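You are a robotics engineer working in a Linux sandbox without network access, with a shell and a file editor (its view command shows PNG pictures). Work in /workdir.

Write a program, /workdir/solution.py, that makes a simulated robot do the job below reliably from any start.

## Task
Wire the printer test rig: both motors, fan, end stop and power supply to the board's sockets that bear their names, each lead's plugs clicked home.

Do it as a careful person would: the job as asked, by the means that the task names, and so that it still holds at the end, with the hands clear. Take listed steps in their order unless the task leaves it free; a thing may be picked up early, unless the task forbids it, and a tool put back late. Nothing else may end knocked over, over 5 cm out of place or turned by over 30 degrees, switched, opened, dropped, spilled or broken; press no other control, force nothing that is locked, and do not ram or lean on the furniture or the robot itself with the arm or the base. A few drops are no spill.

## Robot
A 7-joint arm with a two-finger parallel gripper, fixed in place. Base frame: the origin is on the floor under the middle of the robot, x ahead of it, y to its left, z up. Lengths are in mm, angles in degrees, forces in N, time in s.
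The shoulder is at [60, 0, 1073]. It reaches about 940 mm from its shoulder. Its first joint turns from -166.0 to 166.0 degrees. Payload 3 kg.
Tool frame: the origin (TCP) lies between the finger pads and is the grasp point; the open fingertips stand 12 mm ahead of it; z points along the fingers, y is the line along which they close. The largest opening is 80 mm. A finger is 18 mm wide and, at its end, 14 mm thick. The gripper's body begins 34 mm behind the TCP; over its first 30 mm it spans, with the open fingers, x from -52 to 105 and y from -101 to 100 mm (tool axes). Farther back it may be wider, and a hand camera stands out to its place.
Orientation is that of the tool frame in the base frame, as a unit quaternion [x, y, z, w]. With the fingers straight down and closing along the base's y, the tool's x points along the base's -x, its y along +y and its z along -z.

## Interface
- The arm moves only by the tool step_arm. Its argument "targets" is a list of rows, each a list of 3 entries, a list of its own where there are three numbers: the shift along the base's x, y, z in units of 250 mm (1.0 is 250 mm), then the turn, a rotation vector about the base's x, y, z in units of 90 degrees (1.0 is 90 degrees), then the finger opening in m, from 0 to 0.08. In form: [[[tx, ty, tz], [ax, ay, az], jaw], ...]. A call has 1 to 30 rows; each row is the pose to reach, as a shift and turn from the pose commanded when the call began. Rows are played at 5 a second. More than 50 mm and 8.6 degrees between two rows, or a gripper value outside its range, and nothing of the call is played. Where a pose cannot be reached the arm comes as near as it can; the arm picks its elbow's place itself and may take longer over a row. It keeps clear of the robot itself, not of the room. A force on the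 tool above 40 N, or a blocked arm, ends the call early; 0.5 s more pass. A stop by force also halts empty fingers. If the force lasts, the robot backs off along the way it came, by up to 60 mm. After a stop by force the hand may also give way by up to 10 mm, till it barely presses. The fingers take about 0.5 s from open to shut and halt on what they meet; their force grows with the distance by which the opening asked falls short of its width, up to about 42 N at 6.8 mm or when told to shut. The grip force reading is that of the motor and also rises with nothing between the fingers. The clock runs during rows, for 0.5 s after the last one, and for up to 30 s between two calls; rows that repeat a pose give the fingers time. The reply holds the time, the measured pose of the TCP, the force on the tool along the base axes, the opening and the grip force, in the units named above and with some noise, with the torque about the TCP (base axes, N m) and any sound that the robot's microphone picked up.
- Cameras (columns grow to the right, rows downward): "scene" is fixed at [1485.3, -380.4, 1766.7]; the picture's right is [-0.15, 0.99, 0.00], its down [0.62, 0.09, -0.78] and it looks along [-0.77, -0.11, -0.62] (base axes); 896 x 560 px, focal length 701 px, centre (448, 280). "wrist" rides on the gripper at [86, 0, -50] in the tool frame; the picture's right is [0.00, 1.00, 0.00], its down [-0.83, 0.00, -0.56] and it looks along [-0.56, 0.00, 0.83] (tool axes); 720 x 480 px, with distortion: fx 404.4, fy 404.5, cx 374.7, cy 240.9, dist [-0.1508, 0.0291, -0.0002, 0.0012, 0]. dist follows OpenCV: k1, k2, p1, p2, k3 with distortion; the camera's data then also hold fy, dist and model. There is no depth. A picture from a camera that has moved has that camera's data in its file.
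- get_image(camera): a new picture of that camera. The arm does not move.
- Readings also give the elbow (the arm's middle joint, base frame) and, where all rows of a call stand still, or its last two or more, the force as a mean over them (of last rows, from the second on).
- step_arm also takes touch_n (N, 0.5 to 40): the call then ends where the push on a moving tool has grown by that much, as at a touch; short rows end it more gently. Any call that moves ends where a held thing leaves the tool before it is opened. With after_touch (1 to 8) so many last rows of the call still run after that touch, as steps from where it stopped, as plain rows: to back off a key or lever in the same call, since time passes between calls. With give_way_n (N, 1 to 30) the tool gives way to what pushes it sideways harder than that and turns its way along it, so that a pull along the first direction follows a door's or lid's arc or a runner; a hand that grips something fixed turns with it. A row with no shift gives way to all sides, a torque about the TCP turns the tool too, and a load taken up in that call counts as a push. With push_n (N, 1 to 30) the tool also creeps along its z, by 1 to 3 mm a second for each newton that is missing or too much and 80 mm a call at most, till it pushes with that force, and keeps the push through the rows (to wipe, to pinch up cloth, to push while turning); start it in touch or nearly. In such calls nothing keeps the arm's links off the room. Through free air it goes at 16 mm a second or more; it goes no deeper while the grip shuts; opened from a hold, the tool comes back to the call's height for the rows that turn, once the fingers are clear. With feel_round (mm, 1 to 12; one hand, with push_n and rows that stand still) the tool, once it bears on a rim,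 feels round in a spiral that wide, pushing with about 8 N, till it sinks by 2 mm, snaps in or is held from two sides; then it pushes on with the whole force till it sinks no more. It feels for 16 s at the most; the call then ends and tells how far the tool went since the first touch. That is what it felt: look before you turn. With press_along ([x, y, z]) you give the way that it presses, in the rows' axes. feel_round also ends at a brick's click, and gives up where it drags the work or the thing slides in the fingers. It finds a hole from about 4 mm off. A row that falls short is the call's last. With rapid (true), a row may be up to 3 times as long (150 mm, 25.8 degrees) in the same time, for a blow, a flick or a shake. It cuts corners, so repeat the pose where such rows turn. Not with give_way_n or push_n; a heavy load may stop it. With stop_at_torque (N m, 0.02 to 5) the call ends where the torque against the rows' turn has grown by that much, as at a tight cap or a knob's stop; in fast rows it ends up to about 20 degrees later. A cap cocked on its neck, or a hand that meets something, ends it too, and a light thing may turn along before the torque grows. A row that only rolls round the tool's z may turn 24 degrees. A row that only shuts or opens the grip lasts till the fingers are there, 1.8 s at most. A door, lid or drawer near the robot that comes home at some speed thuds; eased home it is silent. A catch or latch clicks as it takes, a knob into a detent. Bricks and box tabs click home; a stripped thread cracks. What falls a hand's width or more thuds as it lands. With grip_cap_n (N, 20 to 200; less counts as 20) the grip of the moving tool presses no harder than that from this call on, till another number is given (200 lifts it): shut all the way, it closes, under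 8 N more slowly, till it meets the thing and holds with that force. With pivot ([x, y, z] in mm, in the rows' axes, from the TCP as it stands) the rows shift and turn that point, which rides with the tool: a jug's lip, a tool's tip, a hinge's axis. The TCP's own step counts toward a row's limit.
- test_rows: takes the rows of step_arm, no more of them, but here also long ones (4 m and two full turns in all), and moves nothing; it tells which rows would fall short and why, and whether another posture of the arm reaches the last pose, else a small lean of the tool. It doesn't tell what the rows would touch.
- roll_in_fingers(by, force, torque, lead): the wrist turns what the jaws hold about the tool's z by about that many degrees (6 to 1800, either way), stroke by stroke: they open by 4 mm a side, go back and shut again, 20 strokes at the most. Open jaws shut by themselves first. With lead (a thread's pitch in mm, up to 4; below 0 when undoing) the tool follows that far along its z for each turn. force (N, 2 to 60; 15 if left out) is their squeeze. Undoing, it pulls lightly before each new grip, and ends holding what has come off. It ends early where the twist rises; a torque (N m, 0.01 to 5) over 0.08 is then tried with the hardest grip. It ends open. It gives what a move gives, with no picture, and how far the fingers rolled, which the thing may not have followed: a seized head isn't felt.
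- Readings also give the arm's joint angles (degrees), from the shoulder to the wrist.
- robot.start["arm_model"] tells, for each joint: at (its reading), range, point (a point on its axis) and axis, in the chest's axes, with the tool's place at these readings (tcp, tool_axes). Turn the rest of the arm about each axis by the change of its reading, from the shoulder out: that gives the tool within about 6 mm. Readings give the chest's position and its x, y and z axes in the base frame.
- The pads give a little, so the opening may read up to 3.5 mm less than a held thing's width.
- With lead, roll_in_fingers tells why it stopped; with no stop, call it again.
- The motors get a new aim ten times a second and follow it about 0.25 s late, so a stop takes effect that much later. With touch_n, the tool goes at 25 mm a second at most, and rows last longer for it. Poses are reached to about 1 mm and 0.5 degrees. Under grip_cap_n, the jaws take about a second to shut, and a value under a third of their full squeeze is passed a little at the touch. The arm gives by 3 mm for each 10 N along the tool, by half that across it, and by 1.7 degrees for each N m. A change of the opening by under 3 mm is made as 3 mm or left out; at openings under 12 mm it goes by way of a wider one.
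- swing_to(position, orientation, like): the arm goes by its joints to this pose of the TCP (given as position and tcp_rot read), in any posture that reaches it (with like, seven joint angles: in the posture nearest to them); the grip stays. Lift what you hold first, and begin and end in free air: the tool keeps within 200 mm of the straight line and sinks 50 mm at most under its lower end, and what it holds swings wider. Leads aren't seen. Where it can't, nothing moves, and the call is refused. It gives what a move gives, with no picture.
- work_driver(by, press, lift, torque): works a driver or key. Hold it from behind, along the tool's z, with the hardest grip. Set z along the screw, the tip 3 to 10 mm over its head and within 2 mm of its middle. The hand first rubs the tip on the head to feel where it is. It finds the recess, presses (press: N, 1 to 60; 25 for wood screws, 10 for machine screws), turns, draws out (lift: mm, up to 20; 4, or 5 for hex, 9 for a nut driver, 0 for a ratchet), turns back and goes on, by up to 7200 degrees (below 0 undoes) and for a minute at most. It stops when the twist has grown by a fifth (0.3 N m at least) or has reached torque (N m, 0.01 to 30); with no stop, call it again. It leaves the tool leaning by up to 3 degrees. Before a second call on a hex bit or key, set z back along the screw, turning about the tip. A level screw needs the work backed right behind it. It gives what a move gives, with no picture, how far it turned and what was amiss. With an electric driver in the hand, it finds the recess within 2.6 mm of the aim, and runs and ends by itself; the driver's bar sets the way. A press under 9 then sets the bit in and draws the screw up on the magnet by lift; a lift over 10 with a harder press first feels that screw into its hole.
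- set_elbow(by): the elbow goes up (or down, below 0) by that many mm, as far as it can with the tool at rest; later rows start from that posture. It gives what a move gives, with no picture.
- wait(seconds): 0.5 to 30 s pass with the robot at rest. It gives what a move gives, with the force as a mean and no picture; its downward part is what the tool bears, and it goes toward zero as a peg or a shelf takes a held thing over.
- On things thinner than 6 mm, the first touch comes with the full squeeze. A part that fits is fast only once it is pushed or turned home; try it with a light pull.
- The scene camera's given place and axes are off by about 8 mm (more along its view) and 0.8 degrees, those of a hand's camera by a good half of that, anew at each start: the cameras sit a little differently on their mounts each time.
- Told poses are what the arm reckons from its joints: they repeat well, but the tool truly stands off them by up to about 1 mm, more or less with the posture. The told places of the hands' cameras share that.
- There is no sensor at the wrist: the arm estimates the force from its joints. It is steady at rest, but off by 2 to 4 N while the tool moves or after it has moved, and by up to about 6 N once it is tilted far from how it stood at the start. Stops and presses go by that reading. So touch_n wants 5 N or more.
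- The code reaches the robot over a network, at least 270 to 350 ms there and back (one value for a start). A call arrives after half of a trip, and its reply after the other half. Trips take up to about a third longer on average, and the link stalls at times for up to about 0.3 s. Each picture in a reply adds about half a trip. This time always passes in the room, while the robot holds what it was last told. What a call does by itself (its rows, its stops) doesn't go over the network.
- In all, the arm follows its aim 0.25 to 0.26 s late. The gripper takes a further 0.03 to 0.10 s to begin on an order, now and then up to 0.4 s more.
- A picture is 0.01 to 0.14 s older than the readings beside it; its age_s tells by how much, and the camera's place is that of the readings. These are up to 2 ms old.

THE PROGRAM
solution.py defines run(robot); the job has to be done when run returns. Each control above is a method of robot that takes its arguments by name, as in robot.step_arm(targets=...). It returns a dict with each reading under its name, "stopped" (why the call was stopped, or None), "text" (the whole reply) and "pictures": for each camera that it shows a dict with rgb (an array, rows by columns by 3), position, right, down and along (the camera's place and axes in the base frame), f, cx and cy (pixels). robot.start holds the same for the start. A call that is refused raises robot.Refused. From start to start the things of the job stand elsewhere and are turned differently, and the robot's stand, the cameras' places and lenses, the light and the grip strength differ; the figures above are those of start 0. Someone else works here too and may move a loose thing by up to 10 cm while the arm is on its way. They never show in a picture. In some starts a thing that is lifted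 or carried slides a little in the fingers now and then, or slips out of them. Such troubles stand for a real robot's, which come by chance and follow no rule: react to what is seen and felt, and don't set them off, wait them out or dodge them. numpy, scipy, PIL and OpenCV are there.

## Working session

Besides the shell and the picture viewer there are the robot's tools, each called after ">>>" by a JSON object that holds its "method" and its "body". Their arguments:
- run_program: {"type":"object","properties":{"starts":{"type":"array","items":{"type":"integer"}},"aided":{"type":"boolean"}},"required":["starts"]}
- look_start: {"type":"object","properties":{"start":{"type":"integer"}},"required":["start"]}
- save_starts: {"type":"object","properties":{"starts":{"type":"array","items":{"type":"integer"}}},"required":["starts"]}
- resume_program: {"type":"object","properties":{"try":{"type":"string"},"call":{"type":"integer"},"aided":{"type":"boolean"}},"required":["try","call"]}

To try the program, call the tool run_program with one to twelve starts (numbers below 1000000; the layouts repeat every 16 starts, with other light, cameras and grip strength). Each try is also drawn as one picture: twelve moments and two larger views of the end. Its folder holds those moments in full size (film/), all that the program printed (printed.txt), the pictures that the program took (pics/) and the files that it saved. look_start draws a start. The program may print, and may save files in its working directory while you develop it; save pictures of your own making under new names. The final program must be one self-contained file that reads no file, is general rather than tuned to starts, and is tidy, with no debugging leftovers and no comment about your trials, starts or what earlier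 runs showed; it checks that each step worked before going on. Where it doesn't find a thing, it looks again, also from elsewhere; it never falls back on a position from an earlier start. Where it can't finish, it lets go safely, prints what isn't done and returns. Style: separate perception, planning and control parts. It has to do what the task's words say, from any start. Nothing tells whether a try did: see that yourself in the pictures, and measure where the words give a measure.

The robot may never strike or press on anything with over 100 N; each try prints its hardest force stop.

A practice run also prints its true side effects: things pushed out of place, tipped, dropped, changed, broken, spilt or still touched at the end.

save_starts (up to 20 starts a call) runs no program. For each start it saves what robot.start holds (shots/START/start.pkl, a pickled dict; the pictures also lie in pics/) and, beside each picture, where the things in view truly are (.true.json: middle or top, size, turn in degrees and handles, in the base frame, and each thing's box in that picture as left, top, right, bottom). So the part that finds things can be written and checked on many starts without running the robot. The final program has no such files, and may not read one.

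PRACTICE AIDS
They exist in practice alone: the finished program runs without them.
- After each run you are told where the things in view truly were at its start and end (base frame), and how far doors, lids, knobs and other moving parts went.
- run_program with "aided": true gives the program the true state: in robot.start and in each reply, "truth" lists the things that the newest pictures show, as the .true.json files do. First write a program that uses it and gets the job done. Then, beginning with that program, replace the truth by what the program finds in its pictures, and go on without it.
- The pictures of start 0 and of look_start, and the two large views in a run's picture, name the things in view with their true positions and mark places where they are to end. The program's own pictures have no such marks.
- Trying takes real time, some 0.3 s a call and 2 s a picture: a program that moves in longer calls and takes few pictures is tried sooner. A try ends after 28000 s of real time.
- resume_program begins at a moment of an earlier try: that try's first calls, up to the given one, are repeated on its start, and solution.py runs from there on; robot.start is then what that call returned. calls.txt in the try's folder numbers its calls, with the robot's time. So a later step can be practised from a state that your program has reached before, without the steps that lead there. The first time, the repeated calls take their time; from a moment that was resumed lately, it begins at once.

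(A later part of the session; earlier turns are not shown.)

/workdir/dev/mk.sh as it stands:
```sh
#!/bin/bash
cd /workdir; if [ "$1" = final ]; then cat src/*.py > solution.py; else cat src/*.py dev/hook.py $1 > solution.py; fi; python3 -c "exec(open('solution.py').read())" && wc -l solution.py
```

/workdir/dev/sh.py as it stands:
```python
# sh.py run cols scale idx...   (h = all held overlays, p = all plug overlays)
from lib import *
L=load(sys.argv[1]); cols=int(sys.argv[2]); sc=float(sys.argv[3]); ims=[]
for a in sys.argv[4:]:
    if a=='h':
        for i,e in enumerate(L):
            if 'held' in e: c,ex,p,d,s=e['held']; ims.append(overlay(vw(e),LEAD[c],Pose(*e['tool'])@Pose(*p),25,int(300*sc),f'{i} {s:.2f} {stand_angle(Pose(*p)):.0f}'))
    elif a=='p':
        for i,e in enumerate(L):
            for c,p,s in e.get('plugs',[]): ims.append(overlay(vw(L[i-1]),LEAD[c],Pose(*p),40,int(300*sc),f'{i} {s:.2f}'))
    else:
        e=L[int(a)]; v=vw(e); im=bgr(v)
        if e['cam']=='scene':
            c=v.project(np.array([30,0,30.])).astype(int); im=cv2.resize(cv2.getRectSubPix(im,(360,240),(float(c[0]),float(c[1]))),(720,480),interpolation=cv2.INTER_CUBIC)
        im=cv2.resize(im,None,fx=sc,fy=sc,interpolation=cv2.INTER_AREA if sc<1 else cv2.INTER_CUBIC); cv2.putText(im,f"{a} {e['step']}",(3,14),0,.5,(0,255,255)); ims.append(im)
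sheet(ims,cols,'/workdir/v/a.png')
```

View /workdir/v/a.png

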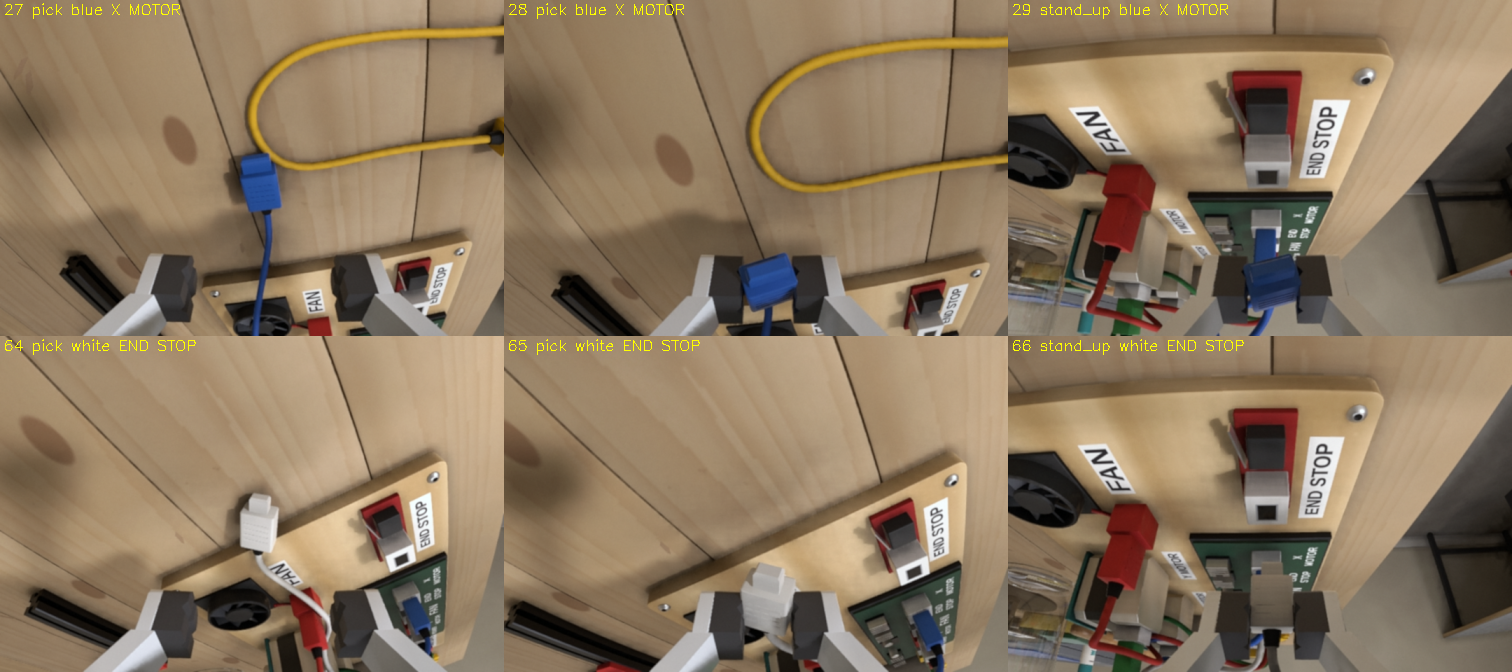

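```bash
cd /workdir; python3 - <<'E'
import glob,re
for f in sorted(glob.glob('runs/0[56]*/printed.txt')+glob.glob('runs/04[6-9]*/printed.txt')):
    L=[re.sub(' +',' ',l) for l in open(f)]
    for i,l in enumerate(L):
        if re.match(r'\[\d+\|\d+\] insert',l):
            h=next((x for x in L[i+1:i+4] if ' held ' in x),None)
            if not h: continue
            sc=[float(x) for x in re.findall(r'(0\.\d\d)',h.split(' sc ')[1].split(' w ')[0])]
            if max(sc)<0.42:
                blk=[]
                for x in L[i+1:i+8]:
                    if x.startswith('['): break
                    blk.append(x)
                print(f[5:17],l.strip(),max(sc),h.split(' exp ')[1].strip(),'OK' if any('True grip' in x for x in blk) else 'fail')
E
```

```text
047_start33/ [533|1006] insert white board END STOP 0.4 [-3.9 9. ] 29 true [-5.5 9.4] [29, 29] OK
048_start56/ [135|252] insert green board Y MOTOR 0.3 [-5.2 21.4] -6 true [-4.6 21.5] [-7, -5] fail
048_start60/ [451|839] insert white board END STOP 0.36 [-9.1 12.6] 12 true [-9.9 12.1] [13, 11] OKTraceback (most recent call last):
  File "<stdin>", line 8, in <module>
IndexError: list index out of range
```

```bash
cd /workdir; python3 - <<'E'
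import glob,re
n=0
for f in sorted(glob.glob('runs/0[56]*/printed.txt')+glob.glob('runs/04[6-9]*/printed.txt')):
    L=[re.sub(' +',' ',l) for l in open(f)]
    for i,l in enumerate(L):
        if re.match(r'\[\d+\|\d+\] insert',l):
            h=next((x for x in L[i+1:i+4] if re.match(r' #\d+ held ',x)),None)
            if not h: continue
            n+=1
            sc=[float(x) for x in re.findall(r'(0\.\d\d)',h.split(' sc ')[1].split(' w ')[0])]
            if max(sc)<0.42:
                blk=[]
                for x in L[i+1:i+8]:
                    if x.startswith('['): break
                    blk.append(x)
                print(f[5:17],l.strip(),max(sc),h.split(' exp ')[1].strip(),'OK' if any('True grip' in x for x in blk) else 'fail')
print(n)
E
```

```text
047_start33/ [533|1006] insert white board END STOP 0.4 [-3.9 9. ] 29 true [-5.5 9.4] [29, 29] OK
048_start56/ [135|252] insert green board Y MOTOR 0.3 [-5.2 21.4] -6 true [-4.6 21.5] [-7, -5] fail
048_start60/ [451|839] insert white board END STOP 0.36 [-9.1 12.6] 12 true [-9.9 12.1] [13, 11] OK
049_start77/ [371|719] insert blue X MOTOR 0.4 [-5. 9.4] 8 true [-10. 13.5] [9, 9] fail
049_start77/ [441|874] insert white board END STOP 0.4 [-6.5 8.7] 22 true [-6.8 8.2] [25, 19] OK
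050_start90/ [401|756] insert white board END STOP 0.39 [-5.4 9. ] 26 true [-6.1 8.4] [32, 20] OK
051_start82/ [403|781] insert white board END STOP 0.41 [-5.6 9.8] 16 true [-6.6 10.3] [18, 14] OK
054_start137 [453|829] insert white board END STOP 0.41 [-2.6 8.8] 12 true [-3.8 8.8] [18, 6] OK
056_start142 [378|716] insert white board END STOP 0.3 [-3.5 8.6] 25 true [-5.4 9.8] [27, 23] OK
064_start141 [153|812] insert blue X MOTOR 0.3 [-3.2 9.7] 19 true [2.3 3.1] [111, 107] fail
064_start141 [159|832] insert blue X MOTOR 0.3 [-3.2 9.7] 19 true [2.5 3.7] [111, 107] fail
064_start141 [165|848] insert blue X MOTOR 0.3 [-3.2 9.7] 19 true [2.6 3.1] [111, 107] fail
702
```

```bash
cd /workdir; dev/mk.sh; rm -rf dev/src_065; cp -r src dev/src_065; cat dev/sb.sh
```

```text
2158 solution.py
#!/bin/bash
# sb.sh RUN : setbacks and stops of all starts
for d in /workdir/runs/$(printf %03d $1)_start*; do echo "== $(basename $d) stand_ups $(grep -c stand_up $d/printed.txt) inserts $(grep -c '] insert' $d/printed.txt) t $(tail -1 $d/calls.log | awk '{for(i=1;i<=NF;i++) if($i ~ /^[0-9]+\.[0-9]$/){print $i; exit}}')"
awk '/^\[[0-9]+\|/{step=$0} /lead:|^Not|^All|^Stop|^The|Error|Enough$|stopped|SHORT|pop|thud|state|REFUSED|crossing/{if(step!=last){print step; last=step} print "    " $0}' $d/printed.txt | sed -E 's/ +/ /g; s/\[ /[/g; s/ \]/]/g; s/stopped in row ([0-9]+): (.{25}).*/STOP\1 \2/' | cut -c1-120 | head -${2:-30}; done
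```

>>> {"method": "run_program", "body": {"starts": [145,338,305,376,348,351,300,340], "aided": true}}

```text
start 145: the program ran to its end; ended at 1267 s after 645 calls; force stops 0; side effects: none; picture: runs/065_start145/film.png
truly, at the start (base frame, mm): green motor lead middle [880.0, 287.0, 883.0]; green plug middle [817.0, 332.0, 885.0], turned -108.0 degrees; green plug middle [803.0, 286.0, 885.0], turned -108.0 degrees; red fan lead middle [808.0, 249.0, 883.0]; red plug middle [737.0, 283.0, 885.0], turned -93.0 degrees; red plug middle [734.0, 235.0, 885.0], turned -93.0 degrees; yellow power lead middle [745.0, -272.0, 883.0]; yellow plug middle [690.0, -255.0, 885.0], turned -116.0 degrees; yellow plug middle [669.0, -298.0, 885.0], turned -116.0 degrees; white switch lead middle [845.0, -304.0, 883.0]; white plug middle [770.0, -289.0, 885.0], turned -84.0 degrees; white plug middle [775.0, -336.0, 885.0], turned -84.0 degrees; blue motor lead middle [745.0, -406.0, 883.0]; blue plug middle [669.0, -415.0, 885.0], turned -65.0 degrees; blue plug middle [689.0, -459.0, 885.0], turned -65.0 degrees
truly, at the end (base frame, mm): green motor lead middle [782.0, -2.0, 948.0]; green plug middle [797.0, -43.0, 950.0], turned -90.0 degrees; green plug middle [713.0, 28.0, 915.0], turned -90.0 degrees; red fan lead middle [765.0, -43.0, 956.0]; red plug middle [776.0, -109.0, 914.0], turned -90.0 degrees; red plug middle [713.0, -4.0, 915.0], turned -91.0 degrees; yellow power lead middle [753.0, 95.0, 953.0]; yellow plug middle [712.0, 62.0, 915.0], turned -90.0 degrees; yellow plug middle [733.0, 128.0, 940.0], turned 90.0 degrees; white switch lead middle [744.0, -96.0, 971.0]; white plug middle [714.0, -38.0, 915.0], turned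 -90.0 degrees; white plug middle [713.0, -133.0, 914.0], turned -90.0 degrees; blue motor lead middle [763.0, -22.0, 960.0]; blue plug middle [796.0, 37.0, 950.0], turned -91.0 degrees; blue plug middle [713.0, -71.0, 915.0], turned 90.0 degrees; frame corner screw middle [920.0, -128.0, 902.0], turned to 0.0 degrees (shut 0.0, open 1440.0)
truly, parts that move: frame corner screw turns from 0 (shut) to 1440 (open) degrees: 0 at the start, 0 to 0 on the way, 0 at the end
                                                                                                                                                                                                                                                                                                                                                                                                                                                                                                                                                                                                                                                                                                                                                                                                                                                                                                                                                                                                                                                                                                                                                                                                                                                                                                                                                                                                                                                                                                                                                                                                                                                                                                                                                                                                                                                                                                                                                                                                 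                                                                                                                                                                                                                                                                                                                                                                                                                                                                                                                                                                                                 .

start 338: the program ran to its end; ended at 1002 s after 516 calls; force stops 1, the hardest at 40 N; side effects: none; picture: runs/065_start338/film.png
truly, at the start (base frame, mm): green motor lead middle [703.0, 289.0, 883.0]; green plug middle [645.0, 339.0, 885.0], turned -113.0 degrees; green plug middle [626.0, 295.0, 885.0], turned -113.0 degrees; red fan lead middle [780.0, 237.0, 883.0]; red plug middle [714.0, 276.0, 886.0], turned -103.0 degrees; red plug middle [704.0, 228.0, 885.0], turned -102.0 degrees; yellow power lead middle [755.0, -280.0, 884.0]; yellow plug middle [686.0, -241.0, 885.0], turned -104.0 degrees; yellow plug middle [680.0, -293.0, 886.0], turned -101.0 degrees; white switch lead middle [718.0, -339.0, 883.0]; white plug middle [641.0, -335.0, 885.0], turned -76.0 degrees; white plug middle [653.0, -381.0, 885.0], turned -76.0 degrees; blue motor lead middle [729.0, -425.0, 883.0]; blue plug middle [652.0, -421.0, 885.0], turned -75.0 degrees; blue plug middle [665.0, -467.0, 885.0], turned -75.0 degrees
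truly, at the end (base frame, mm): green motor lead middle [681.0, -8.0, 945.0]; green plug middle [696.0, -43.0, 950.0], turned -90.0 degrees; green plug middle [613.0, 28.0, 915.0], turned -90.0 degrees; red fan lead middle [667.0, -47.0, 954.0]; red plug middle [677.0, -109.0, 914.0], turned -89.0 degrees; red plug middle [613.0, -5.0, 915.0], turned -90.0 degrees; yellow power lead middle [609.0, 91.0, 976.0]; yellow plug middle [612.0, 61.0, 915.0], turned -90.0 degrees; yellow plug middle [634.0, 128.0, 940.0], turned 90.0 degrees; white switch lead middle [635.0, -75.0, 940.0]; white plug middle [612.0, -38.0, 915.0], turned -90.0 degrees; white plug middle [612.0, -134.0, 914.0], turned 90.0 degrees; blue motor lead middle [665.0, -21.0, 955.0]; blue plug middle [696.0, 36.0, 950.0], turned -90.0 degrees; blue plug middle [613.0, -71.0, 915.0], turned 91.0 degrees; frame corner screw middle [820.0, -128.0, 902.0], turned to 0.0 degrees (shut 0.0, open 1440.0)
truly, parts that move: frame corner screw turns from 0 (shut) to 1440 (open) degrees: 0 at the start, 0 to 0 on the way, 0 at the end
                                                                                                                                                                                                                                                                                                                                                                                                                                                                                                                                                                                                                                                                                                                                                                                                                                                                                                                                                                                                                                                                                                                                                                                                                                                                                                                                  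                                                                                                                                                                                                                                                                                                                                                                                                                                                                                                                                                                                                                                                                                                                                                                                                                                                                                                                                                                                                                                                                                                                                                                                                                                                                .

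start 305: the program ran to its end; ended at 1221 s after 636 calls; force stops 0; side effects: none; picture: runs/065_start305/film.png
truly, at the start (base frame, mm): green motor lead middle [880.0, 287.0, 883.0]; green plug middle [817.0, 332.0, 885.0], turned -108.0 degrees; green plug middle [803.0, 286.0, 885.0], turned -108.0 degrees; red fan lead middle [808.0, 249.0, 883.0]; red plug middle [737.0, 283.0, 885.0], turned -93.0 degrees; red plug middle [734.0, 235.0, 885.0], turned -93.0 degrees; yellow power lead middle [745.0, -272.0, 883.0]; yellow plug middle [690.0, -255.0, 885.0], turned -116.0 degrees; yellow plug middle [669.0, -298.0, 885.0], turned -116.0 degrees; white switch lead middle [845.0, -304.0, 883.0]; white plug middle [770.0, -289.0, 885.0], turned -84.0 degrees; white plug middle [775.0, -336.0, 885.0], turned -84.0 degrees; blue motor lead middle [745.0, -406.0, 883.0]; blue plug middle [669.0, -415.0, 885.0], turned -65.0 degrees; blue plug middle [689.0, -459.0, 885.0], turned -65.0 degrees
truly, at the end (base frame, mm): green motor lead middle [783.0, -8.0, 945.0]; green plug middle [797.0, -43.0, 950.0], turned -90.0 degrees; green plug middle [713.0, 28.0, 915.0], turned -91.0 degrees; red fan lead middle [765.0, -45.0, 953.0]; red plug middle [775.0, -109.0, 914.0], turned -90.0 degrees; red plug middle [713.0, -4.0, 915.0], turned -91.0 degrees; yellow power lead middle [752.0, 95.0, 951.0]; yellow plug middle [713.0, 61.0, 915.0], turned -90.0 degrees; yellow plug middle [733.0, 128.0, 940.0], turned 90.0 degrees; white switch lead middle [732.0, -90.0, 979.0]; white plug middle [714.0, -38.0, 915.0], turned -90.0 degrees; white plug middle [714.0, -133.0, 914.0], turned 90.0 degrees; blue motor lead middle [762.0,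 -22.0, 956.0]; blue plug middle [796.0, 36.0, 950.0], turned -90.0 degrees; blue plug middle [713.0, -72.0, 915.0], turned 90.0 degrees; frame corner screw middle [920.0, -128.0, 902.0], turned to 0.0 degrees (shut 0.0, open 1440.0)
truly, parts that move: frame corner screw turns from 0 (shut) to 1440 (open) degrees: 0 at the start, 0 to 0 on the way, 0 at the end
                                                                                                                                                                                                                                                                                                                                                                                                                                                                                                                                                                                                                                                                                                                                                                                                                                                                                                                                                                                                                                                                                                                                                                                                                                                                                                                                                                                                                                                                                                                                                                                                                                                                                                                                                                                                                                                                                                                                                                                                                                                                                                               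                                                                                                                                                                                                                                                                                                                                                                                                                                                                                   .

start 376: the program ran to its end; ended at 975 s after 511 calls; force stops 0; side effects: none; picture: runs/065_start376/film.png
truly, at the start (base frame, mm): green motor lead middle [737.0, 262.0, 883.0]; green plug middle [664.0, 238.0, 885.0], turned -54.0 degrees; green plug middle [692.0, 199.0, 885.0], turned -54.0 degrees; red fan lead middle [653.0, 131.0, 883.0]; red plug middle [587.0, 169.0, 885.0], turned -102.0 degrees; red plug middle [577.0, 123.0, 885.0], turned -102.0 degrees; yellow power lead middle [637.0, -337.0, 883.0]; yellow plug middle [562.0, -318.0, 885.0], turned -87.0 degrees; yellow plug middle [565.0, -366.0, 885.0], turned -87.0 degrees; white switch lead middle [591.0, -422.0, 883.0]; white plug middle [515.0, -415.0, 885.0], turned -77.0 degrees; white plug middle [526.0, -462.0, 885.0], turned -77.0 degrees; blue motor lead middle [639.0, -550.0, 883.0]; blue plug middle [571.0, -515.0, 885.0], turned -99.0 degrees; blue plug middle [563.0, -563.0, 885.0], turned -99.0 degrees
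truly, at the end (base frame, mm): green motor lead middle [631.0, -103.0, 947.0]; green plug middle [647.0, -143.0, 950.0], turned -90.0 degrees; green plug middle [563.0, -73.0, 915.0], turned -90.0 degrees; red fan lead middle [618.0, -143.0, 948.0]; red plug middle [626.0, -209.0, 914.0], turned -89.0 degrees; red plug middle [564.0, -105.0, 915.0], turned -91.0 degrees; yellow power lead middle [560.0, -4.0, 976.0]; yellow plug middle [563.0, -39.0, 915.0], turned -90.0 degrees; yellow plug middle [584.0, 28.0, 940.0], turned 90.0 degrees; white switch lead middle [597.0, -194.0, 966.0]; white plug middle [563.0, -138.0, 915.0], turned -90.0 degrees; white plug middle [562.0, -233.0, 914.0], turned -90.0 degrees; blue motor lead middle [613.0, -119.0, 953.0]; blue plug middle [646.0, -63.0, 950.0], turned -90.0 degrees; blue plug middle [563.0, -172.0, 915.0], turned 90.0 degrees; frame corner screw middle [770.0, -228.0, 902.0], turned to 0.0 degrees (shut 0.0, open 1440.0)
truly, parts that move: frame corner screw turns from 0 (shut) to 1440 (open) degrees: 0 at the start, 0 to 0 on the way, 0 at the end
                                                                                                                                                                                                                                                                                                                                                                                                                                                                                                                                                                                                                                                                                                                                                                                                                                                                                                                                                                                                                                                                                                                                                                                                                                                                                                                     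                                                                                                                                                                                                                                                                                                                                                                                                                                                                                                                                                                                                                                                                                                                                                                                                                                                                                                                                                                                                                                                                                                                                                                                                                                                                             .

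start 348: the program ran to its end; ended at 2846 s after 1536 calls; force stops 2, the hardest at 46 N; side effects: none; picture: runs/065_start348/film.png
truly, at the start (base frame, mm): green motor lead middle [592.0, 453.0, 883.0]; green plug middle [517.0, 468.0, 885.0], turned -84.0 degrees; green plug middle [522.0, 421.0, 885.0], turned -84.0 degrees; red fan lead middle [669.0, 309.0, 883.0]; red plug middle [616.0, 364.0, 885.0], turned -118.0 degrees; red plug middle [594.0, 321.0, 885.0], turned -118.0 degrees; yellow power lead middle [608.0, -143.0, 883.0]; yellow plug middle [540.0, -106.0, 885.0], turned -101.0 degrees; yellow plug middle [531.0, -153.0, 885.0], turned -101.0 degrees; white switch lead middle [748.0, -223.0, 883.0]; white plug middle [672.0, -210.0, 885.0], turned -82.0 degrees; white plug middle [679.0, -257.0, 885.0], turned -82.0 degrees; blue motor lead middle [750.0, -308.0, 883.0]; blue plug middle [674.0, -300.0, 885.0], turned -78.0 degrees; blue plug middle [684.0, -347.0, 885.0], turned -78.0 degrees
truly, at the end (base frame, mm): green motor lead middle [632.0, 88.0, 943.0]; green plug middle [647.0, 57.0, 950.0], turned -89.0 degrees; green plug middle [564.0, 128.0, 915.0], turned -91.0 degrees; red fan lead middle [623.0, 58.0, 946.0]; red plug middle [626.0, -9.0, 914.0], turned -89.0 degrees; red plug middle [564.0, 96.0, 915.0], turned -91.0 degrees; yellow power lead middle [604.0, 438.0, 884.0]; yellow plug middle [545.0, 355.0, 887.0], turned -37.0 degrees; yellow plug middle [700.0, 411.0, 885.0], turned 56.0 degrees; white switch lead middle [610.0, 42.0, 942.0]; white plug middle [580.0, 56.0, 913.0], turned -44.0 degrees; white plug middle [593.0, 63.0, 911.0], turned 90.0 degrees; blue motor lead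 middle [615.0, 76.0, 953.0]; blue plug middle [646.0, 137.0, 950.0], turned -91.0 degrees; blue plug middle [563.0, 28.0, 915.0], turned 90.0 degrees; frame corner screw middle [770.0, -28.0, 902.0], turned to 0.0 degrees (shut 0.0, open 1440.0)
truly, parts that move: frame corner screw turns from 0 (shut) to 1440 (open) degrees: 0 at the start, 0 to 0 on the way, 0 at the end; spares case latch slides from 0 (shut) to 26 (open) mm: 0 at the start, 0 to 0 on the way, 0 at the end
                                                                                                                                                                                                                                                                                                                                                                                                                                                                                                                                                                                                                                                                                                                                                                                                                                                                                                                                                                                                                                                                                                                                                                                                                                                                                                                                                                                                                                                                                                                                                                                                                                                                                                                                                                                                                                                                                                                                                                                         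                                                                                                                                                                                                                                                                                                                                                                                                                                                                                                                                                                                                         .

start 351: the program ran to its end; ended at 1006 s after 537 calls; force stops 0; side effects: none; picture: runs/065_start351/film.png
truly, at the start (base frame, mm): green motor lead middle [731.0, 333.0, 883.0]; green plug middle [655.0, 337.0, 885.0], turned -75.0 degrees; green plug middle [667.0, 291.0, 885.0], turned -75.0 degrees; red fan lead middle [649.0, 212.0, 883.0]; red plug middle [600.0, 271.0, 885.0], turned -122.0 degrees; red plug middle [575.0, 231.0, 885.0], turned -123.0 degrees; yellow power lead middle [677.0, -259.0, 883.0]; yellow plug middle [601.0, -246.0, 885.0], turned -82.0 degrees; yellow plug middle [608.0, -293.0, 885.0], turned -82.0 degrees; white switch lead middle [752.0, -376.0, 883.0]; white plug middle [689.0, -333.0, 885.0], turned -106.0 degrees; white plug middle [675.0, -379.0, 885.0], turned -106.0 degrees; blue motor lead middle [686.0, -502.0, 883.0]; blue plug middle [626.0, -455.0, 885.0], turned -110.0 degrees; blue plug middle [609.0, -500.0, 885.0], turned -110.0 degrees
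truly, at the end (base frame, mm): green motor lead middle [679.0, -8.0, 944.0]; green plug middle [696.0, -43.0, 950.0], turned -90.0 degrees; green plug middle [613.0, 28.0, 915.0], turned -90.0 degrees; red fan lead middle [664.0, -44.0, 958.0]; red plug middle [675.0, -109.0, 914.0], turned -90.0 degrees; red plug middle [613.0, -5.0, 915.0], turned -91.0 degrees; yellow power lead middle [608.0, 86.0, 973.0]; yellow plug middle [613.0, 61.0, 915.0], turned -90.0 degrees; yellow plug middle [632.0, 128.0, 940.0], turned 90.0 degrees; white switch lead middle [635.0, -75.0, 939.0]; white plug middle [612.0, -38.0, 915.0], turned -89.0 degrees; white plug middle [612.0, -134.0, 914.0], turned 91.0 degrees; blue motor lead middle [663.0, -25.0, 960.0]; blue plug middle [696.0, 37.0, 950.0], turned -91.0 degrees; blue plug middle [613.0, -72.0, 916.0], turned 89.0 degrees; frame corner screw middle [820.0, -128.0, 902.0], turned to 0.0 degrees (shut 0.0, open 1440.0)
truly, parts that move: frame corner screw turns from 0 (shut) to 1440 (open) degrees: 0 at the start, 0 to 0 on the way, 0 at the end
                                                                                                                                                                                                                                                                                                                                                                                                                                                                                                                                                                                                                                                                                                                                                                                                                                                                                                                                                                                                                                                                                                                                                                                                                                                                                                                                  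                                                                                                                                                                                                                                                                                                                                                                                                                                                                                                                                                                                                                                                                                                                                                                                                                                                                                                                                                                                                                                                                                                                                                                                                                                                                .

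start 300: the program ran to its end; ended at 1059 s after 552 calls; force stops 0; side effects: none; picture: runs/065_start300/film.png
truly, at the start (base frame, mm): green motor lead middle [592.0, 453.0, 883.0]; green plug middle [517.0, 468.0, 885.0], turned -84.0 degrees; green plug middle [522.0, 421.0, 885.0], turned -84.0 degrees; red fan lead middle [669.0, 309.0, 883.0]; red plug middle [616.0, 364.0, 885.0], turned -118.0 degrees; red plug middle [594.0, 321.0, 885.0], turned -118.0 degrees; yellow power lead middle [608.0, -143.0, 883.0]; yellow plug middle [540.0, -106.0, 885.0], turned -101.0 degrees; yellow plug middle [531.0, -153.0, 885.0], turned -101.0 degrees; white switch lead middle [748.0, -223.0, 883.0]; white plug middle [672.0, -210.0, 885.0], turned -82.0 degrees; white plug middle [679.0, -257.0, 885.0], turned -82.0 degrees; blue motor lead middle [750.0, -308.0, 883.0]; blue plug middle [674.0, -300.0, 885.0], turned -78.0 degrees; blue plug middle [684.0, -347.0, 885.0], turned -78.0 degrees
truly, at the end (base frame, mm): green motor lead middle [631.0, 102.0, 952.0]; green plug middle [646.0, 57.0, 950.0], turned -90.0 degrees; green plug middle [563.0, 128.0, 915.0], turned -91.0 degrees; red fan lead middle [619.0, 57.0, 950.0]; red plug middle [627.0, -9.0, 914.0], turned -90.0 degrees; red plug middle [564.0, 95.0, 915.0], turned -90.0 degrees; yellow power lead middle [558.0, 187.0, 974.0]; yellow plug middle [564.0, 161.0, 915.0], turned -90.0 degrees; yellow plug middle [581.0, 228.0, 940.0], turned 89.0 degrees; white switch lead middle [589.0, 29.0, 935.0]; white plug middle [564.0, 62.0, 915.0], turned -90.0 degrees; white plug middle [562.0, -32.0, 914.0], turned 90.0 degrees; blue motor lead middle [615.0, 82.0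, 952.0]; blue plug middle [646.0, 137.0, 950.0], turned -90.0 degrees; blue plug middle [563.0, 28.0, 915.0], turned 89.0 degrees; frame corner screw middle [770.0, -28.0, 902.0], turned to 0.0 degrees (shut 0.0, open 1440.0)
truly, parts that move: frame corner screw turns from 0 (shut) to 1440 (open) degrees: 0 at the start, 0 to 0 on the way, 0 at the end
                                                                                                                                                                                                                                                                                                                                                                                                                                                                                                                                                                                                                                                                                                                                                                                                                                                                                                                                                                                                                                                                                                                                                                                                                                                                                                                                                                                                                                                                                                                                                                                                                                                                                                                                                                                                                                                                                                                                                                                                                                                                                                                      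                                                                                                                                                                                                                                                                                                                                                                                                                                                                            .

start 340: the program ran to its end; ended at 1119 s after 559 calls; force stops 0; side effects: none; picture: runs/065_start340/film.png
truly, at the start (base frame, mm): green motor lead middle [614.0, 295.0, 883.0]; green plug middle [559.0, 349.0, 885.0], turned -117.0 degrees; green plug middle [538.0, 307.0, 885.0], turned -117.0 degrees; red fan lead middle [613.0, 216.0, 883.0]; red plug middle [547.0, 255.0, 885.0], turned -103.0 degrees; red plug middle [536.0, 208.0, 885.0], turned -103.0 degrees; yellow power lead middle [556.0, -276.0, 883.0]; yellow plug middle [481.0, -259.0, 885.0], turned -85.0 degrees; yellow plug middle [485.0, -306.0, 885.0], turned -85.0 degrees; white switch lead middle [629.0, -308.0, 883.0]; white plug middle [553.0, -319.0, 885.0], turned -64.0 degrees; white plug middle [573.0, -362.0, 885.0], turned -64.0 degrees; blue motor lead middle [630.0, -462.0, 883.0]; blue plug middle [570.0, -415.0, 885.0], turned -110.0 degrees; blue plug middle [553.0, -460.0, 885.0], turned -110.0 degrees; frame corner screw middle [720.0, -128.0, 902.0], turned to 0.0 degrees (shut 0.0, open 1440.0)
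truly, at the end (base frame, mm): green motor lead middle [566.0, 6.0, 964.0]; green plug middle [513.0, 28.0, 915.0], turned 90.0 degrees; green plug middle [596.0, -43.0, 950.0], turned -90.0 degrees; red fan lead middle [562.0, -40.0, 959.0]; red plug middle [577.0, -109.0, 914.0], turned -89.0 degrees; red plug middle [513.0, -5.0, 915.0], turned -90.0 degrees; yellow power lead middle [504.0, 90.0, 972.0]; yellow plug middle [513.0, 61.0, 915.0], turned -90.0 degrees; yellow plug middle [532.0, 128.0, 940.0], turned 90.0 degrees; white switch lead middle [548.0, -95.0, 970.0]; white plug middle [514.0, -38.0, 915.0], turned -90.0 degrees; white plug middle [513.0, -133.0, 914.0], turned -90.0 degrees; blue motor lead middle [567.0, -23.0, 964.0]; blue plug middle [596.0, 37.0, 950.0], turned -91.0 degrees; blue plug middle [514.0, -71.0, 915.0], turned 90.0 degrees; frame corner screw middle [720.0, -128.0, 902.0], turned to 0.0 degrees (shut 0.0, open 1440.0)
truly, parts that move: frame corner screw turns from 0 (shut) to 1440 (open) degrees: 0 at the start, 0 to 0 on the way, 0 at the end
                                                                                                                                                                                                                                                                                                                                                                                                                                                                                                                                                                                                                                                                                                                                                                                                                                                                                                                                                                                                                                                                                                                                                                                                                                                                                                                                   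                                                                                                                                                                                                                                                                                                                                                                                                                                                                                                                                                                                                                                                                                                                                                                                                                                                                                                                                                                                                                                                                                                                                                                                                                                                               .
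```

```bash
cd /workdir; dev/sb.sh 65 22; grep -n "pick white" runs/065_start348/printed.txt | head -2
```

```text
== 065_start145 stand_ups 11 inserts 14 t 1266.8
[544|1070] insert yellow POWER SUPPLY
 power lead: the plug did not click home
[637|1258] check yellow 
 All ten plugs have clicked home.
== 065_start300 stand_ups 13 inserts 10 t 1058.5
[397|768] stand_up white END STOP
 end stop lead: the plug can not be stood up as it is held
[544|1050] check yellow 
 All ten plugs have clicked home.
== 065_start305 stand_ups 12 inserts 13 t 1220.0
[529|1021] insert yellow POWER SUPPLY
 power lead: the plug did not click home
[558|1083] pick yellow POWER SUPPLY
 power lead: the plug has moved
[628|1212] check yellow 
 All ten plugs have clicked home.
== 065_start338 stand_ups 11 inserts 10 t 1001.2
[10|16] pick green board Y MOTOR
 crossing 110 [131.3 271. 2.5]
 crossing 123 [136.4 277.3 2.5]
 [21] [17. 298.9 13.2] F [-1.7 -1.9 6.2] w 20.3 0.0 STOP1 the force on the tool pas
[508|994] check yellow 
 All ten plugs have clicked home.
== 065_start340 stand_ups 12 inserts 11 t 1118.4
[70|136] stand_up green Y MOTOR
 [78] [83.6 -34.5 75.3] F [-2.8 2.6 -3.9] w 0.0 30.3 STOP2 the held thing left the t
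 Y motor lead: STOP2 the held thing left the t
[82|162] pick green Y MOTOR
 Y motor lead: no plug can be gripped where it lies
[90|192] unplug green board Y MOTOR
 [95] [-3.8 32.7 67.7] F [-0.2 -0.5 -3.2] w 15.4 32.4 pop
[418|839] pick white END STOP
 end stop lead: the plug has moved
[551|1110] check yellow 
 All ten plugs have clicked home.
== 065_start348 stand_ups 13 inserts 13 t 2842.2
[188|389] stand_up blue board X MOTOR
 [191] [0.3 -51.5 48.5] F [1. 0.3 1.1] w 10.1 29.0 STOP4 the force on the tool cha
[392|792] insert white board END STOP
 [410] [-5.7 -32.4 38.7] F [-7.5 2.4 10.8] w 15.6 28.9 STOP6 the force on the tool pas
[412|831] insert white board END STOP
 [430] [-2.6 -33. 39.8] F [-6.4 -1.2 6.5] w 15.6 29.2 STOP7 the force on the tool pas
 end stop lead: the plug did not click home
[509|1037] insert white board END STOP
 end stop lead: the plug did not click home
[578|1191] insert white board END STOP
 [596] [-7.6 -32.1 161.2] F [-0.6 0.8 -0.3] w 20.3 0.1 pop
[596|1222] shed white 
 state Y MOTOR hidden
 state board END STOP empty
 end stop lead: it has come out of board END STOP
[621|1273] pick white board END STOP
 end stop lead: no loose plug was found
[679|1365] pinch_cord white 
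 end stop lead: the cord can not be pinched where it lies
[695|1402] pick white board END STOP
 end stop lead: no loose plug was found
[753|1492] pinch_cord white 
== 065_start351 stand_ups 12 inserts 10 t 1005.5
[23|36] stand_up green board Y MOTOR
 [24] [56.3 297. 227.9] F [1.8 0. -0.1] w 0.0 23.5 STOP6 the held thing left the t
 Y motor lead: STOP6 the held thing left the t
[26|42] pick green board Y MOTOR
 [36] [32.4 299.3 22.3] F [1.3 -0.2 1.] w 21.9 0.0 STOP4 the force on the tool cha
 Y motor lead: something is in the way of the fingers
[529|998] check yellow 
 All ten plugs have clicked home.
== 065_start376 stand_ups 11 inserts 10 t 974.6
[503|966] check yellow 
 All ten plugs have clicked home.
119:[337|675] pick white board END STOP
159:[443|897] pick white board END STOP
```

```bash
cd /workdir; sed 's/  */ /g' runs/065_start348/printed.txt | sed -n '119,235p' | cut -c1-190; echo; sed 's/  */ /g' runs/065_start145/printed.txt | grep -A28 "pick yellow POWER SUPPLY" | head -44 | cut -c1-190;
```

```text
[337|675] pick white board END STOP
 #74 plug [ 109. -304.8 7.2] dir -171 dip 2 roll 5 sc 0.90 err [-1.3 -0.3 1.7] 2
 #74 plug [ 115.5 -352.3 7.1] dir -172 dip 1 roll 1 sc 0.89 err [-1.8 -0.7 1.6] 1
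 grasp [ 8.5 -0. 0. ] [ 112. -304.4 13.6] open 30 w 16.0 cost 1.7 others 125
 grasp [ 8.2 -0. 0. ] [ 118.5 -351.8 13.4] open 28 w 16.0 cost 1.5 others 45
 took w 15.2 f 28.7 off [-0.7 0.1 -0.2]
 #76 held [2.4 6.3] 90 sc 0.66 w 15 exp [2.3 6.1] 88 true [-0.1 7.2] [89, 91]
[350|699] stand_up white board END STOP
 wall ([-1.0, -118.0, 24.0], 42, 4.7, 20)
 #77 hanging [15.3 -9.5 0. ]
 swing 3/3/6/29 3/6/12/29 3/9/17/29 10/3/7/16 14/2/2/16 17/2/2/17 20/1/4/17
 #78 held [-4.8 8.8] 26 sc 0.48@26 0.30@90 0.54@25 0.42@26 0.30@90 w 15 exp [-3.4 7.3] 11 true [-6.8 9.6] [25, 9]
[365|729] stand_up white board END STOP
 wall ([-1.0, -118.0, 24.0], 21, 5.7, 4)
 swing 3/3/3/29 4/3/4/29
 #79 held [-5.9 8.6] 17 sc 0.41@17 0.42@18 0.42@18 0.30@50 0.30@90 w 15 exp [-6.4 8.6] 11 true [-7.8 9. ] [17, 17]
 #80 hanging [-1.8 -5.6 0. ]
[374|758] insert white board END STOP
 #81 held [-5.4 8.7] 23 sc 0.46@23 0.45@24 0.35@67 0.30@90 w 15 exp [-5.9 8.6] 17 true [-8.8 10. ] [23, 13]
 mouth [-0.7 -0.1 0. ]
 probes [6.9, 5.1, 6.0] -> [ 2. -0.] hand [ 0. 23.4 -0.3]
 push 5.0/8 4.6/15 4.5/15 3.6/13 3.3/14 2.9/13 2.8/10 0.5/22 -0.0/15 -0.0/17 -3.2/14 False grip 29.2
 #82 held [-5. 2.7] 16 sc 0.76 w 16 exp [-5.4 8.7] 23 true [-6.3 2.2] [22, 0]
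[392|792] insert white board END STOP
 #83 held [-5. 2.7] 16 sc 0.73 w 16 exp [-5. 2.7] 16 true [-6.4 3.2] [22, 10]
 mouth [-0.1 -0.1 0. ]
 probes [5.5, 5.0, 6.2] -> [ 1. -0.] hand [ 0. 16.5 -0.3]
 [410] [ -5.7 -32.4 38.7] F [-7.5 2.4 10.8] w 15.6 28.9 stopped in row 6: the force on the tool passed its limit at 42 N (the 
 push 5.1/7 3.5/12 3.1/16 3.0/12 2.9/20 2.1/13 3.5/26 2.6/11 1.9/17 3.3/32 1.2/14 2.8/11 False grip 28.9
 #84 held [-4.2 1.4] 11 sc 0.57 w 16 exp [-5. 2.7] 16 true [-5.5 1.2] [25, 17]
[412|831] insert white board END STOP
 #85 held [-4. 1.3] 11 sc 0.75 w 16 exp [-4.2 1.4] 11 true [-5.2 0.6] [17, 5]
 mouth [-0.7 -0.1 0. ]
 probes [5.1, 5.4, 6.1] -> [ 1. -0.] hand [-0. 10.8 -0.3]
 [430] [ -2.6 -33. 39.8] F [-6.4 -1.2 6.5] w 15.6 29.2 stopped in row 7: the force on the tool passed its limit at 46 N (the 
 push 5.2/10 4.2/12 4.0/14 3.6/14 3.4/22 3.1/13 4.4/27 3.5/13 3.3/16 3.9/28 3.0/15 5.2/6 False grip 29.2
 #86 held [-3.1 -0.2] 17 sc 0.55 w 16 exp [-4. 1.3] 11 true [-4.4 0. ] [26, 18]
end stop lead: the plug did not click home
[433|872] put_down white 
 #87 hanging [-13.3 6.3 0. ]
[443|897] pick white board END STOP
 #90 plug [ -3.2 -348.6 13.1] dir 173 dip 25 roll 67 sc 0.85 err [-1.3 -0.4 0.4] 52
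 #90 plug [ 113.4 -379. 8.7] dir 180 dip -18 roll 3 sc 0.76 err [-1. -0.4 3.2] 18
 grasp [63.2 -0. 24. ] [ 3.6 -351. 24.6] open 34 w 16.0 cost 19.4 others 426
 grasp [ -0. -20. 0.] [ 119.1 -379. 15.6] open 29 w 16.0 cost 2.2 others 101
 took w 15.2 f 29.0 off [ 1. 0.6 -0.4]
 #92 held [4.2 8.5] 90 sc 0.30 w 15 exp [4.2 8.5] 90 true [ 2.3 10.6] [70, 70]
[456|918] stand_up white board END STOP
 wall ([-1.0, -118.0, 24.0], 42, 6.0, 20)
 #93 hanging [ 13.7 -80.2 0. ]
 swing 2/4/5/29 4/5/6/29 8/3/5/29 11/2/4/29 13/2/4/30 15/2/4/29 17/3/6/29 20/2/5/29
 #94 held [-3. 13.1] -1 sc 0.44@-1 0.30@90 0.45@-1 0.38@37 0.30@90 w 15 exp [-3.6 10.8] 11 true [-6.2 13.6] [-1, 35]
 #95 hanging [-11.6 54.1 0. ]
[475|966] insert white board END STOP
 #96 held [-3. 13.1] -1 sc 0.30@-1 0.30@10 0.30@50 0.30@90 w 15 exp [-3. 13.1] -1 true [-6.5 12.9] [-2, 0]
 mouth None
 probes [7.0, 6.3, 5.4] -> [-2. -0.] hand [ 0.2 -1.4 -0.1]
 push 5.5/8 4.8/10 3.0/11 2.4/14 1.7/11 1.5/18 -0.2/10 -0.3/18 -0.7/19 False grip 29.2
 #97 held [-3.1 10.4] 4 sc 0.38@4 0.39@4 0.30@50 0.30@90 w 15 exp [-3. 13.1] -1 true [-5.7 10.3] [-16, 4]
[491|996] insert white board END STOP
 #98 held [-3.1 10.4] 4 sc 0.30@4 0.30@10 0.33@66 0.30@90 w 15 exp [-3.1 10.4] 4 true [-5.1 10. ] [3, 5]
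 mouth None
 probes [4.8, 5.5, 6.3] -> [0. 0.] hand [ 0.2 3.7 -0.1]
 push 4.5/6 3.2/9 2.7/13 2.3/14 1.5/14 1.6/18 0.4/13 0.3/17 -0.2/20 -0.9/15 False grip 28.8
 #99 held [-3.1 10.4] 4 sc 0.30@4 0.37@18 0.39@26 0.30@90 w 15 exp [-3.1 10.4] 4 true [-5.4 7.1] [0, 18]
[509|1037] insert white board END STOP
 #100 held [-2.4 7. ] 18 sc 0.45@18 0.44@18 0.38@38 0.30@90 w 15 exp [-3.1 10.4] 4 true [-5.8 6.7] [-10, 18]
 mouth None
 probes [5.6, 5.7, 4.5] -> [-2. -0.] hand [ 0.2 17.5 -0.1]
 push 4.4/8 3.4/12 2.3/13 2.4/12 1.4/12 1.4/16 0.4/18 0.3/14 0.1/18 -0.7/23 False grip 28.7
 #101 held [-2.4 7. ] 18 sc 0.30@18 0.30@10 0.30@50 0.30@90 w 15 exp [-2.4 7. ] 18 true [-4.5 4.7] [18, 28]
end stop lead: the plug did not click home
[528|1080] put_down white 
 #102 hanging [-40. 19. 0.]
[538|1105] pick white board END STOP
 posture [-122. 33. 125. 114. -27. 87. 10.] -> [-13. -16. 0. 116. -0. 80. -13.]
 #105 plug [ 34.6 -356.7 6.8] dir -111 dip 0 roll 2 sc 0.79 err [-1. 0.4 1.3] 179
 #105 plug [ -37.2 -367.1 10.7] dir -109 dip -9 roll 66 sc 0.77 err [-1.2 0.1 1.2] 9
 grasp [68.7 -0. 0. ] [ 35.7 -353.9 13.1] open 29 w 16.0 cost 1.5 others 310
 grasp [ 71.3 -10. -8. ] [ -36.9 -362.6 18.1] open 28 w 11.0 cost 32.4 others 497
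 took w 15.2 f 28.7 off [ 0.4 -0.1 0.4]
 #107 held [3.8 6.8] 90 sc 0.73 w 15 exp [3.1 7.3] 89 true [4.2 6.6] [90, 90]
[553|1135] stand_up white board END STOP
 wall ([-1.0, -118.0, 24.0], 42, 6.0, 20)
 #108 hanging [-12. 47.1 0. ]
 swing 1/5/8/29 1/9/15/29 7/4/7/16 10/3/7/16 13/3/6/16 16/2/4/16 19/1/3/16 20/2/3/16
 #109 held [-4.5 12. ] 31 sc 0.47@31 0.30@90 0.46@31 0.48@31 0.30@90 w 15 exp [-2.8 8.6] 11 true [-5.4 11.8] [10, 24]
[569|1164] stand_up white board END STOP
 wall ([-1.0, -118.0, 24.0], 27, 6.0, 6)
 swing 3/3/6/28 6/2/5/29
 #110 held [-4.6 10.7] -1 sc 0.43@-1 0.49@21 w 15 exp [-7.2 11.8] 11 true [-7.5 11.5] [6, 28]
 #111 hanging [30.2 57.1 0. ]
[578|1191] insert white board END STOP
 #112 held [-4.4 10.4] 5 sc 0.54 w 15 exp [-4.6 10.7] -1 true [-7.3 11.2] [-8, 6]
 mouth [ 0.2 -0. 0. ]
 probes [8.4, 8.4, 7.1] -> [-2. -0.] hand [ 0.4 4.5 -0.2]
 push 7.0/10 7.0/13 6.8/15 5.5/14 4.9/11 4.7/13 3.8/11 1.0/9 1.0/11 True grip 29.0
 [596] [ -7.6 -32.1 161.2] F [-0.6 0.8 -0.3] w 20.3 0.1 pop
[596|1222] check white 
[596|1222] shed white 
 state Y MOTOR hidden
 took w 15.2 f 29.1 off [-0.6 -0. 0.6]
 state board END STOP empty
 took w 0.0 f 20.6 off [0.2 0.2 0. ]
end stop lead: it has come out of board END STOP
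[621|1273] pick white board END STOP
 #118 none; truth [array([ 17.9, -38.5, 34. ]), array([ 30.3, -31.6, 31.7])]
 #121 none; truth [array([ 17.9, -38.5, 34. ]), array([ 30.3, -31.6, 31.7])]
 #124 none; truth [array([ 17.9, -38.5, 34. ]), array([ 30.3, -31.6, 31.7])]
 #127 none; truth [array([ 17.9, -38.5, 34. ]), array([ 30.3, -31.6, 31.7])]
 #130 none; truth [array([ 17.9, -38.5, 34. ]), array([ 30.3, -31.6, 31.7])]
 #133 none; truth [array([ 17.9, -38.5, 34. ]), array([ 30.3, -31.6, 31.7])]
 #136 none; truth [array([ 17.9, -38.5, 34. ]), array([ 30.3, -31.6, 31.7])]
 #139 none; truth [array([ 17.9, -38.5, 34. ]), array([ 30.3, -31.6, 31.7])]
end stop lead: no loose plug was found
[673|1359] draw_clear white 
 #142 none; truth [array([ 17.9, -38.5, 34. ]), array([ 30.3, -31.6, 31.7])]

[477|939] pick yellow POWER SUPPLY
 #102 plug [ 64.3 231.8 5.3] dir 8 dip -1 roll 2 sc 0.86 err [ 1.2 0.4 -0.9] 1
 grasp [-172.2 -0. 0. ] [ 61.4 231.4 13. ] open 29 w 16.0 cost 1.8 others 44
 took w 15.3 f 23.8 off [-0.3 -0.6 -0.8]
 #104 held [2.2 6.1] 90 sc 0.65 w 15 exp [3.4 6.8] 91 true [0.6 6.5] [90, 90]
[491|962] stand_up yellow POWER SUPPLY
 wall ([56.0, 164.0, 41.0], 42, 4.6, 17)
 swing 2/4/10/24 2/8/15/24 2/10/19/24 4/12/21/24 9/9/17/24 14/6/10/24 17/5/9/24
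 #105 held [-4.4 8.9] 31 sc 0.67@31 0.30@90 w 15 exp [-2.4 6.9] 23 true [-4. 8.5] [29, 29]
[504|985] insert yellow POWER SUPPLY
 #106 held [-4.6 8.9] 29 sc 0.65 w 15 exp [-4.4 8.9] 31 true [-4.9 8.9] [32, 30]
 mouth None
 probes [9.8, 9.7, 9.1] -> [-2. 0.] hand [-0.1 28.5 0. ]
 push 9.4/12 9.1/13 7.2/13 7.3/13 7.5/15 7.4/17 7.4/17 7.0/18 7.1/19 7.1/20 7.1/20 7.3/19 False grip 24.3
 #107 held [-5.9 8.6] 28 sc 0.64 w 15 exp [-4.6 8.9] 29 true [-5.7 8. ] [54, 26]
[524|1029] insert yellow POWER SUPPLY
 #108 held [-5.4 8.3] 27 sc 0.58 w 15 exp [-5.9 8.6] 28 true [-5.3 7.9] [30, 26]
 mouth None
 probes [7.9, 7.5, 8.8] -> [ 1. -0.] hand [-0.1 26.6 0. ]
 push 7.5/9 7.5/13 7.5/15 7.5/15 7.8/15 7.5/14 7.4/19 7.4/16 7.1/20 7.4/19 7.4/19 6.0/18 False grip 23.9
 #109 held [-8.4 9.1] 23 sc 0.59 w 15 exp [-5.4 8.3] 27 true [-6.9 7.4] [58, 20]
[544|1070] insert yellow POWER SUPPLY
 #110 held [-5.5 6.9] 18 sc 0.59 w 15 exp [-8.4 9.1] 23 true [-6.7 7.2] [27, 19]
 mouth None
 probes [9.6, 9.4, 9.7, 7.8] -> [ 4. -0.] hand [-0.1 18.1 0. ]
 push 7.7/9 7.8/13 7.8/15 8.0/14 7.7/16 7.9/16 7.9/16 7.7/17 7.7/19 7.7/19 7.7/19 7.4/19 False grip 23.4
 #111 held [-5.4 6.2] 18 sc 0.52 w 15 exp [-5.5 6.9] 18 true [-6.9 7.2] [40, 20]
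power lead: the plug did not click home
[566|1115] put_down yellow 
[574|1133] pick yellow POWER SUPPLY
 #114 plug [ 65.4 200.3 8.9] dir -156 dip 25 roll 4 sc 0.82 err [ 3.1 1. -0.5] 131
 grasp [24.2 -0. -8. ] [ 67.4 202.4 18.5] open 29 w 16.0 cost 2.5 others 0
 took w 16.0 f 23.9 off [-0.5 -0.3 0.2]
 #116 held [2.1 9.3] 64 sc 0.30 w 16 exp [2.1 9.3] 64 true [5.1 9.1] [113, 67]
[587|1157] stand_up yellow POWER SUPPLY
 wall ([56.0, 164.0, 41.0], 40, 6.0, 11)
 swing 0/6/9/24 1/8/14/24 3/9/17/24 7/6/10/25 9/6/12/24 10/7/13/24 10/8/12/24 11/3/5/24
 #117 held [-4.3 14.7] 13 sc 0.58@13 0.30@64 w 15 exp [-2.1 10.3] 23 true [-3.9 13.9] [8, 50]
[600|1180] insert yellow POWER SUPPLY
 #118 held [-3.8 14.8] 8 sc 0.71 w 15 exp [-4.3 14.7] 13 true [-2.4 14.5] [7, 17]
 mouth [-0.3 0. 0. ]
 probes [6.0, 5.9, 6.3, 5.6] -> [4. 0.] hand [0. 7.6 0. ]
 push 5.6/5 5.2/9 4.7/11 3.7/13 3.7/12 2.7/12 2.9/15 1.7/14 -0.1/14 0.8/17 -1.3/17 False grip 23.7
 #119 held [-0.5 9.8] 26 sc 0.66 w 15 exp [-3.8 14.8] 8 true [ 0.8 10.1] [-33, 23]
```

```bash
cd /workdir/dev; python3 sh.py 065.348 3 0.7 78 81 82 93 95 96 111 112 114
```

```text
(no output)
```

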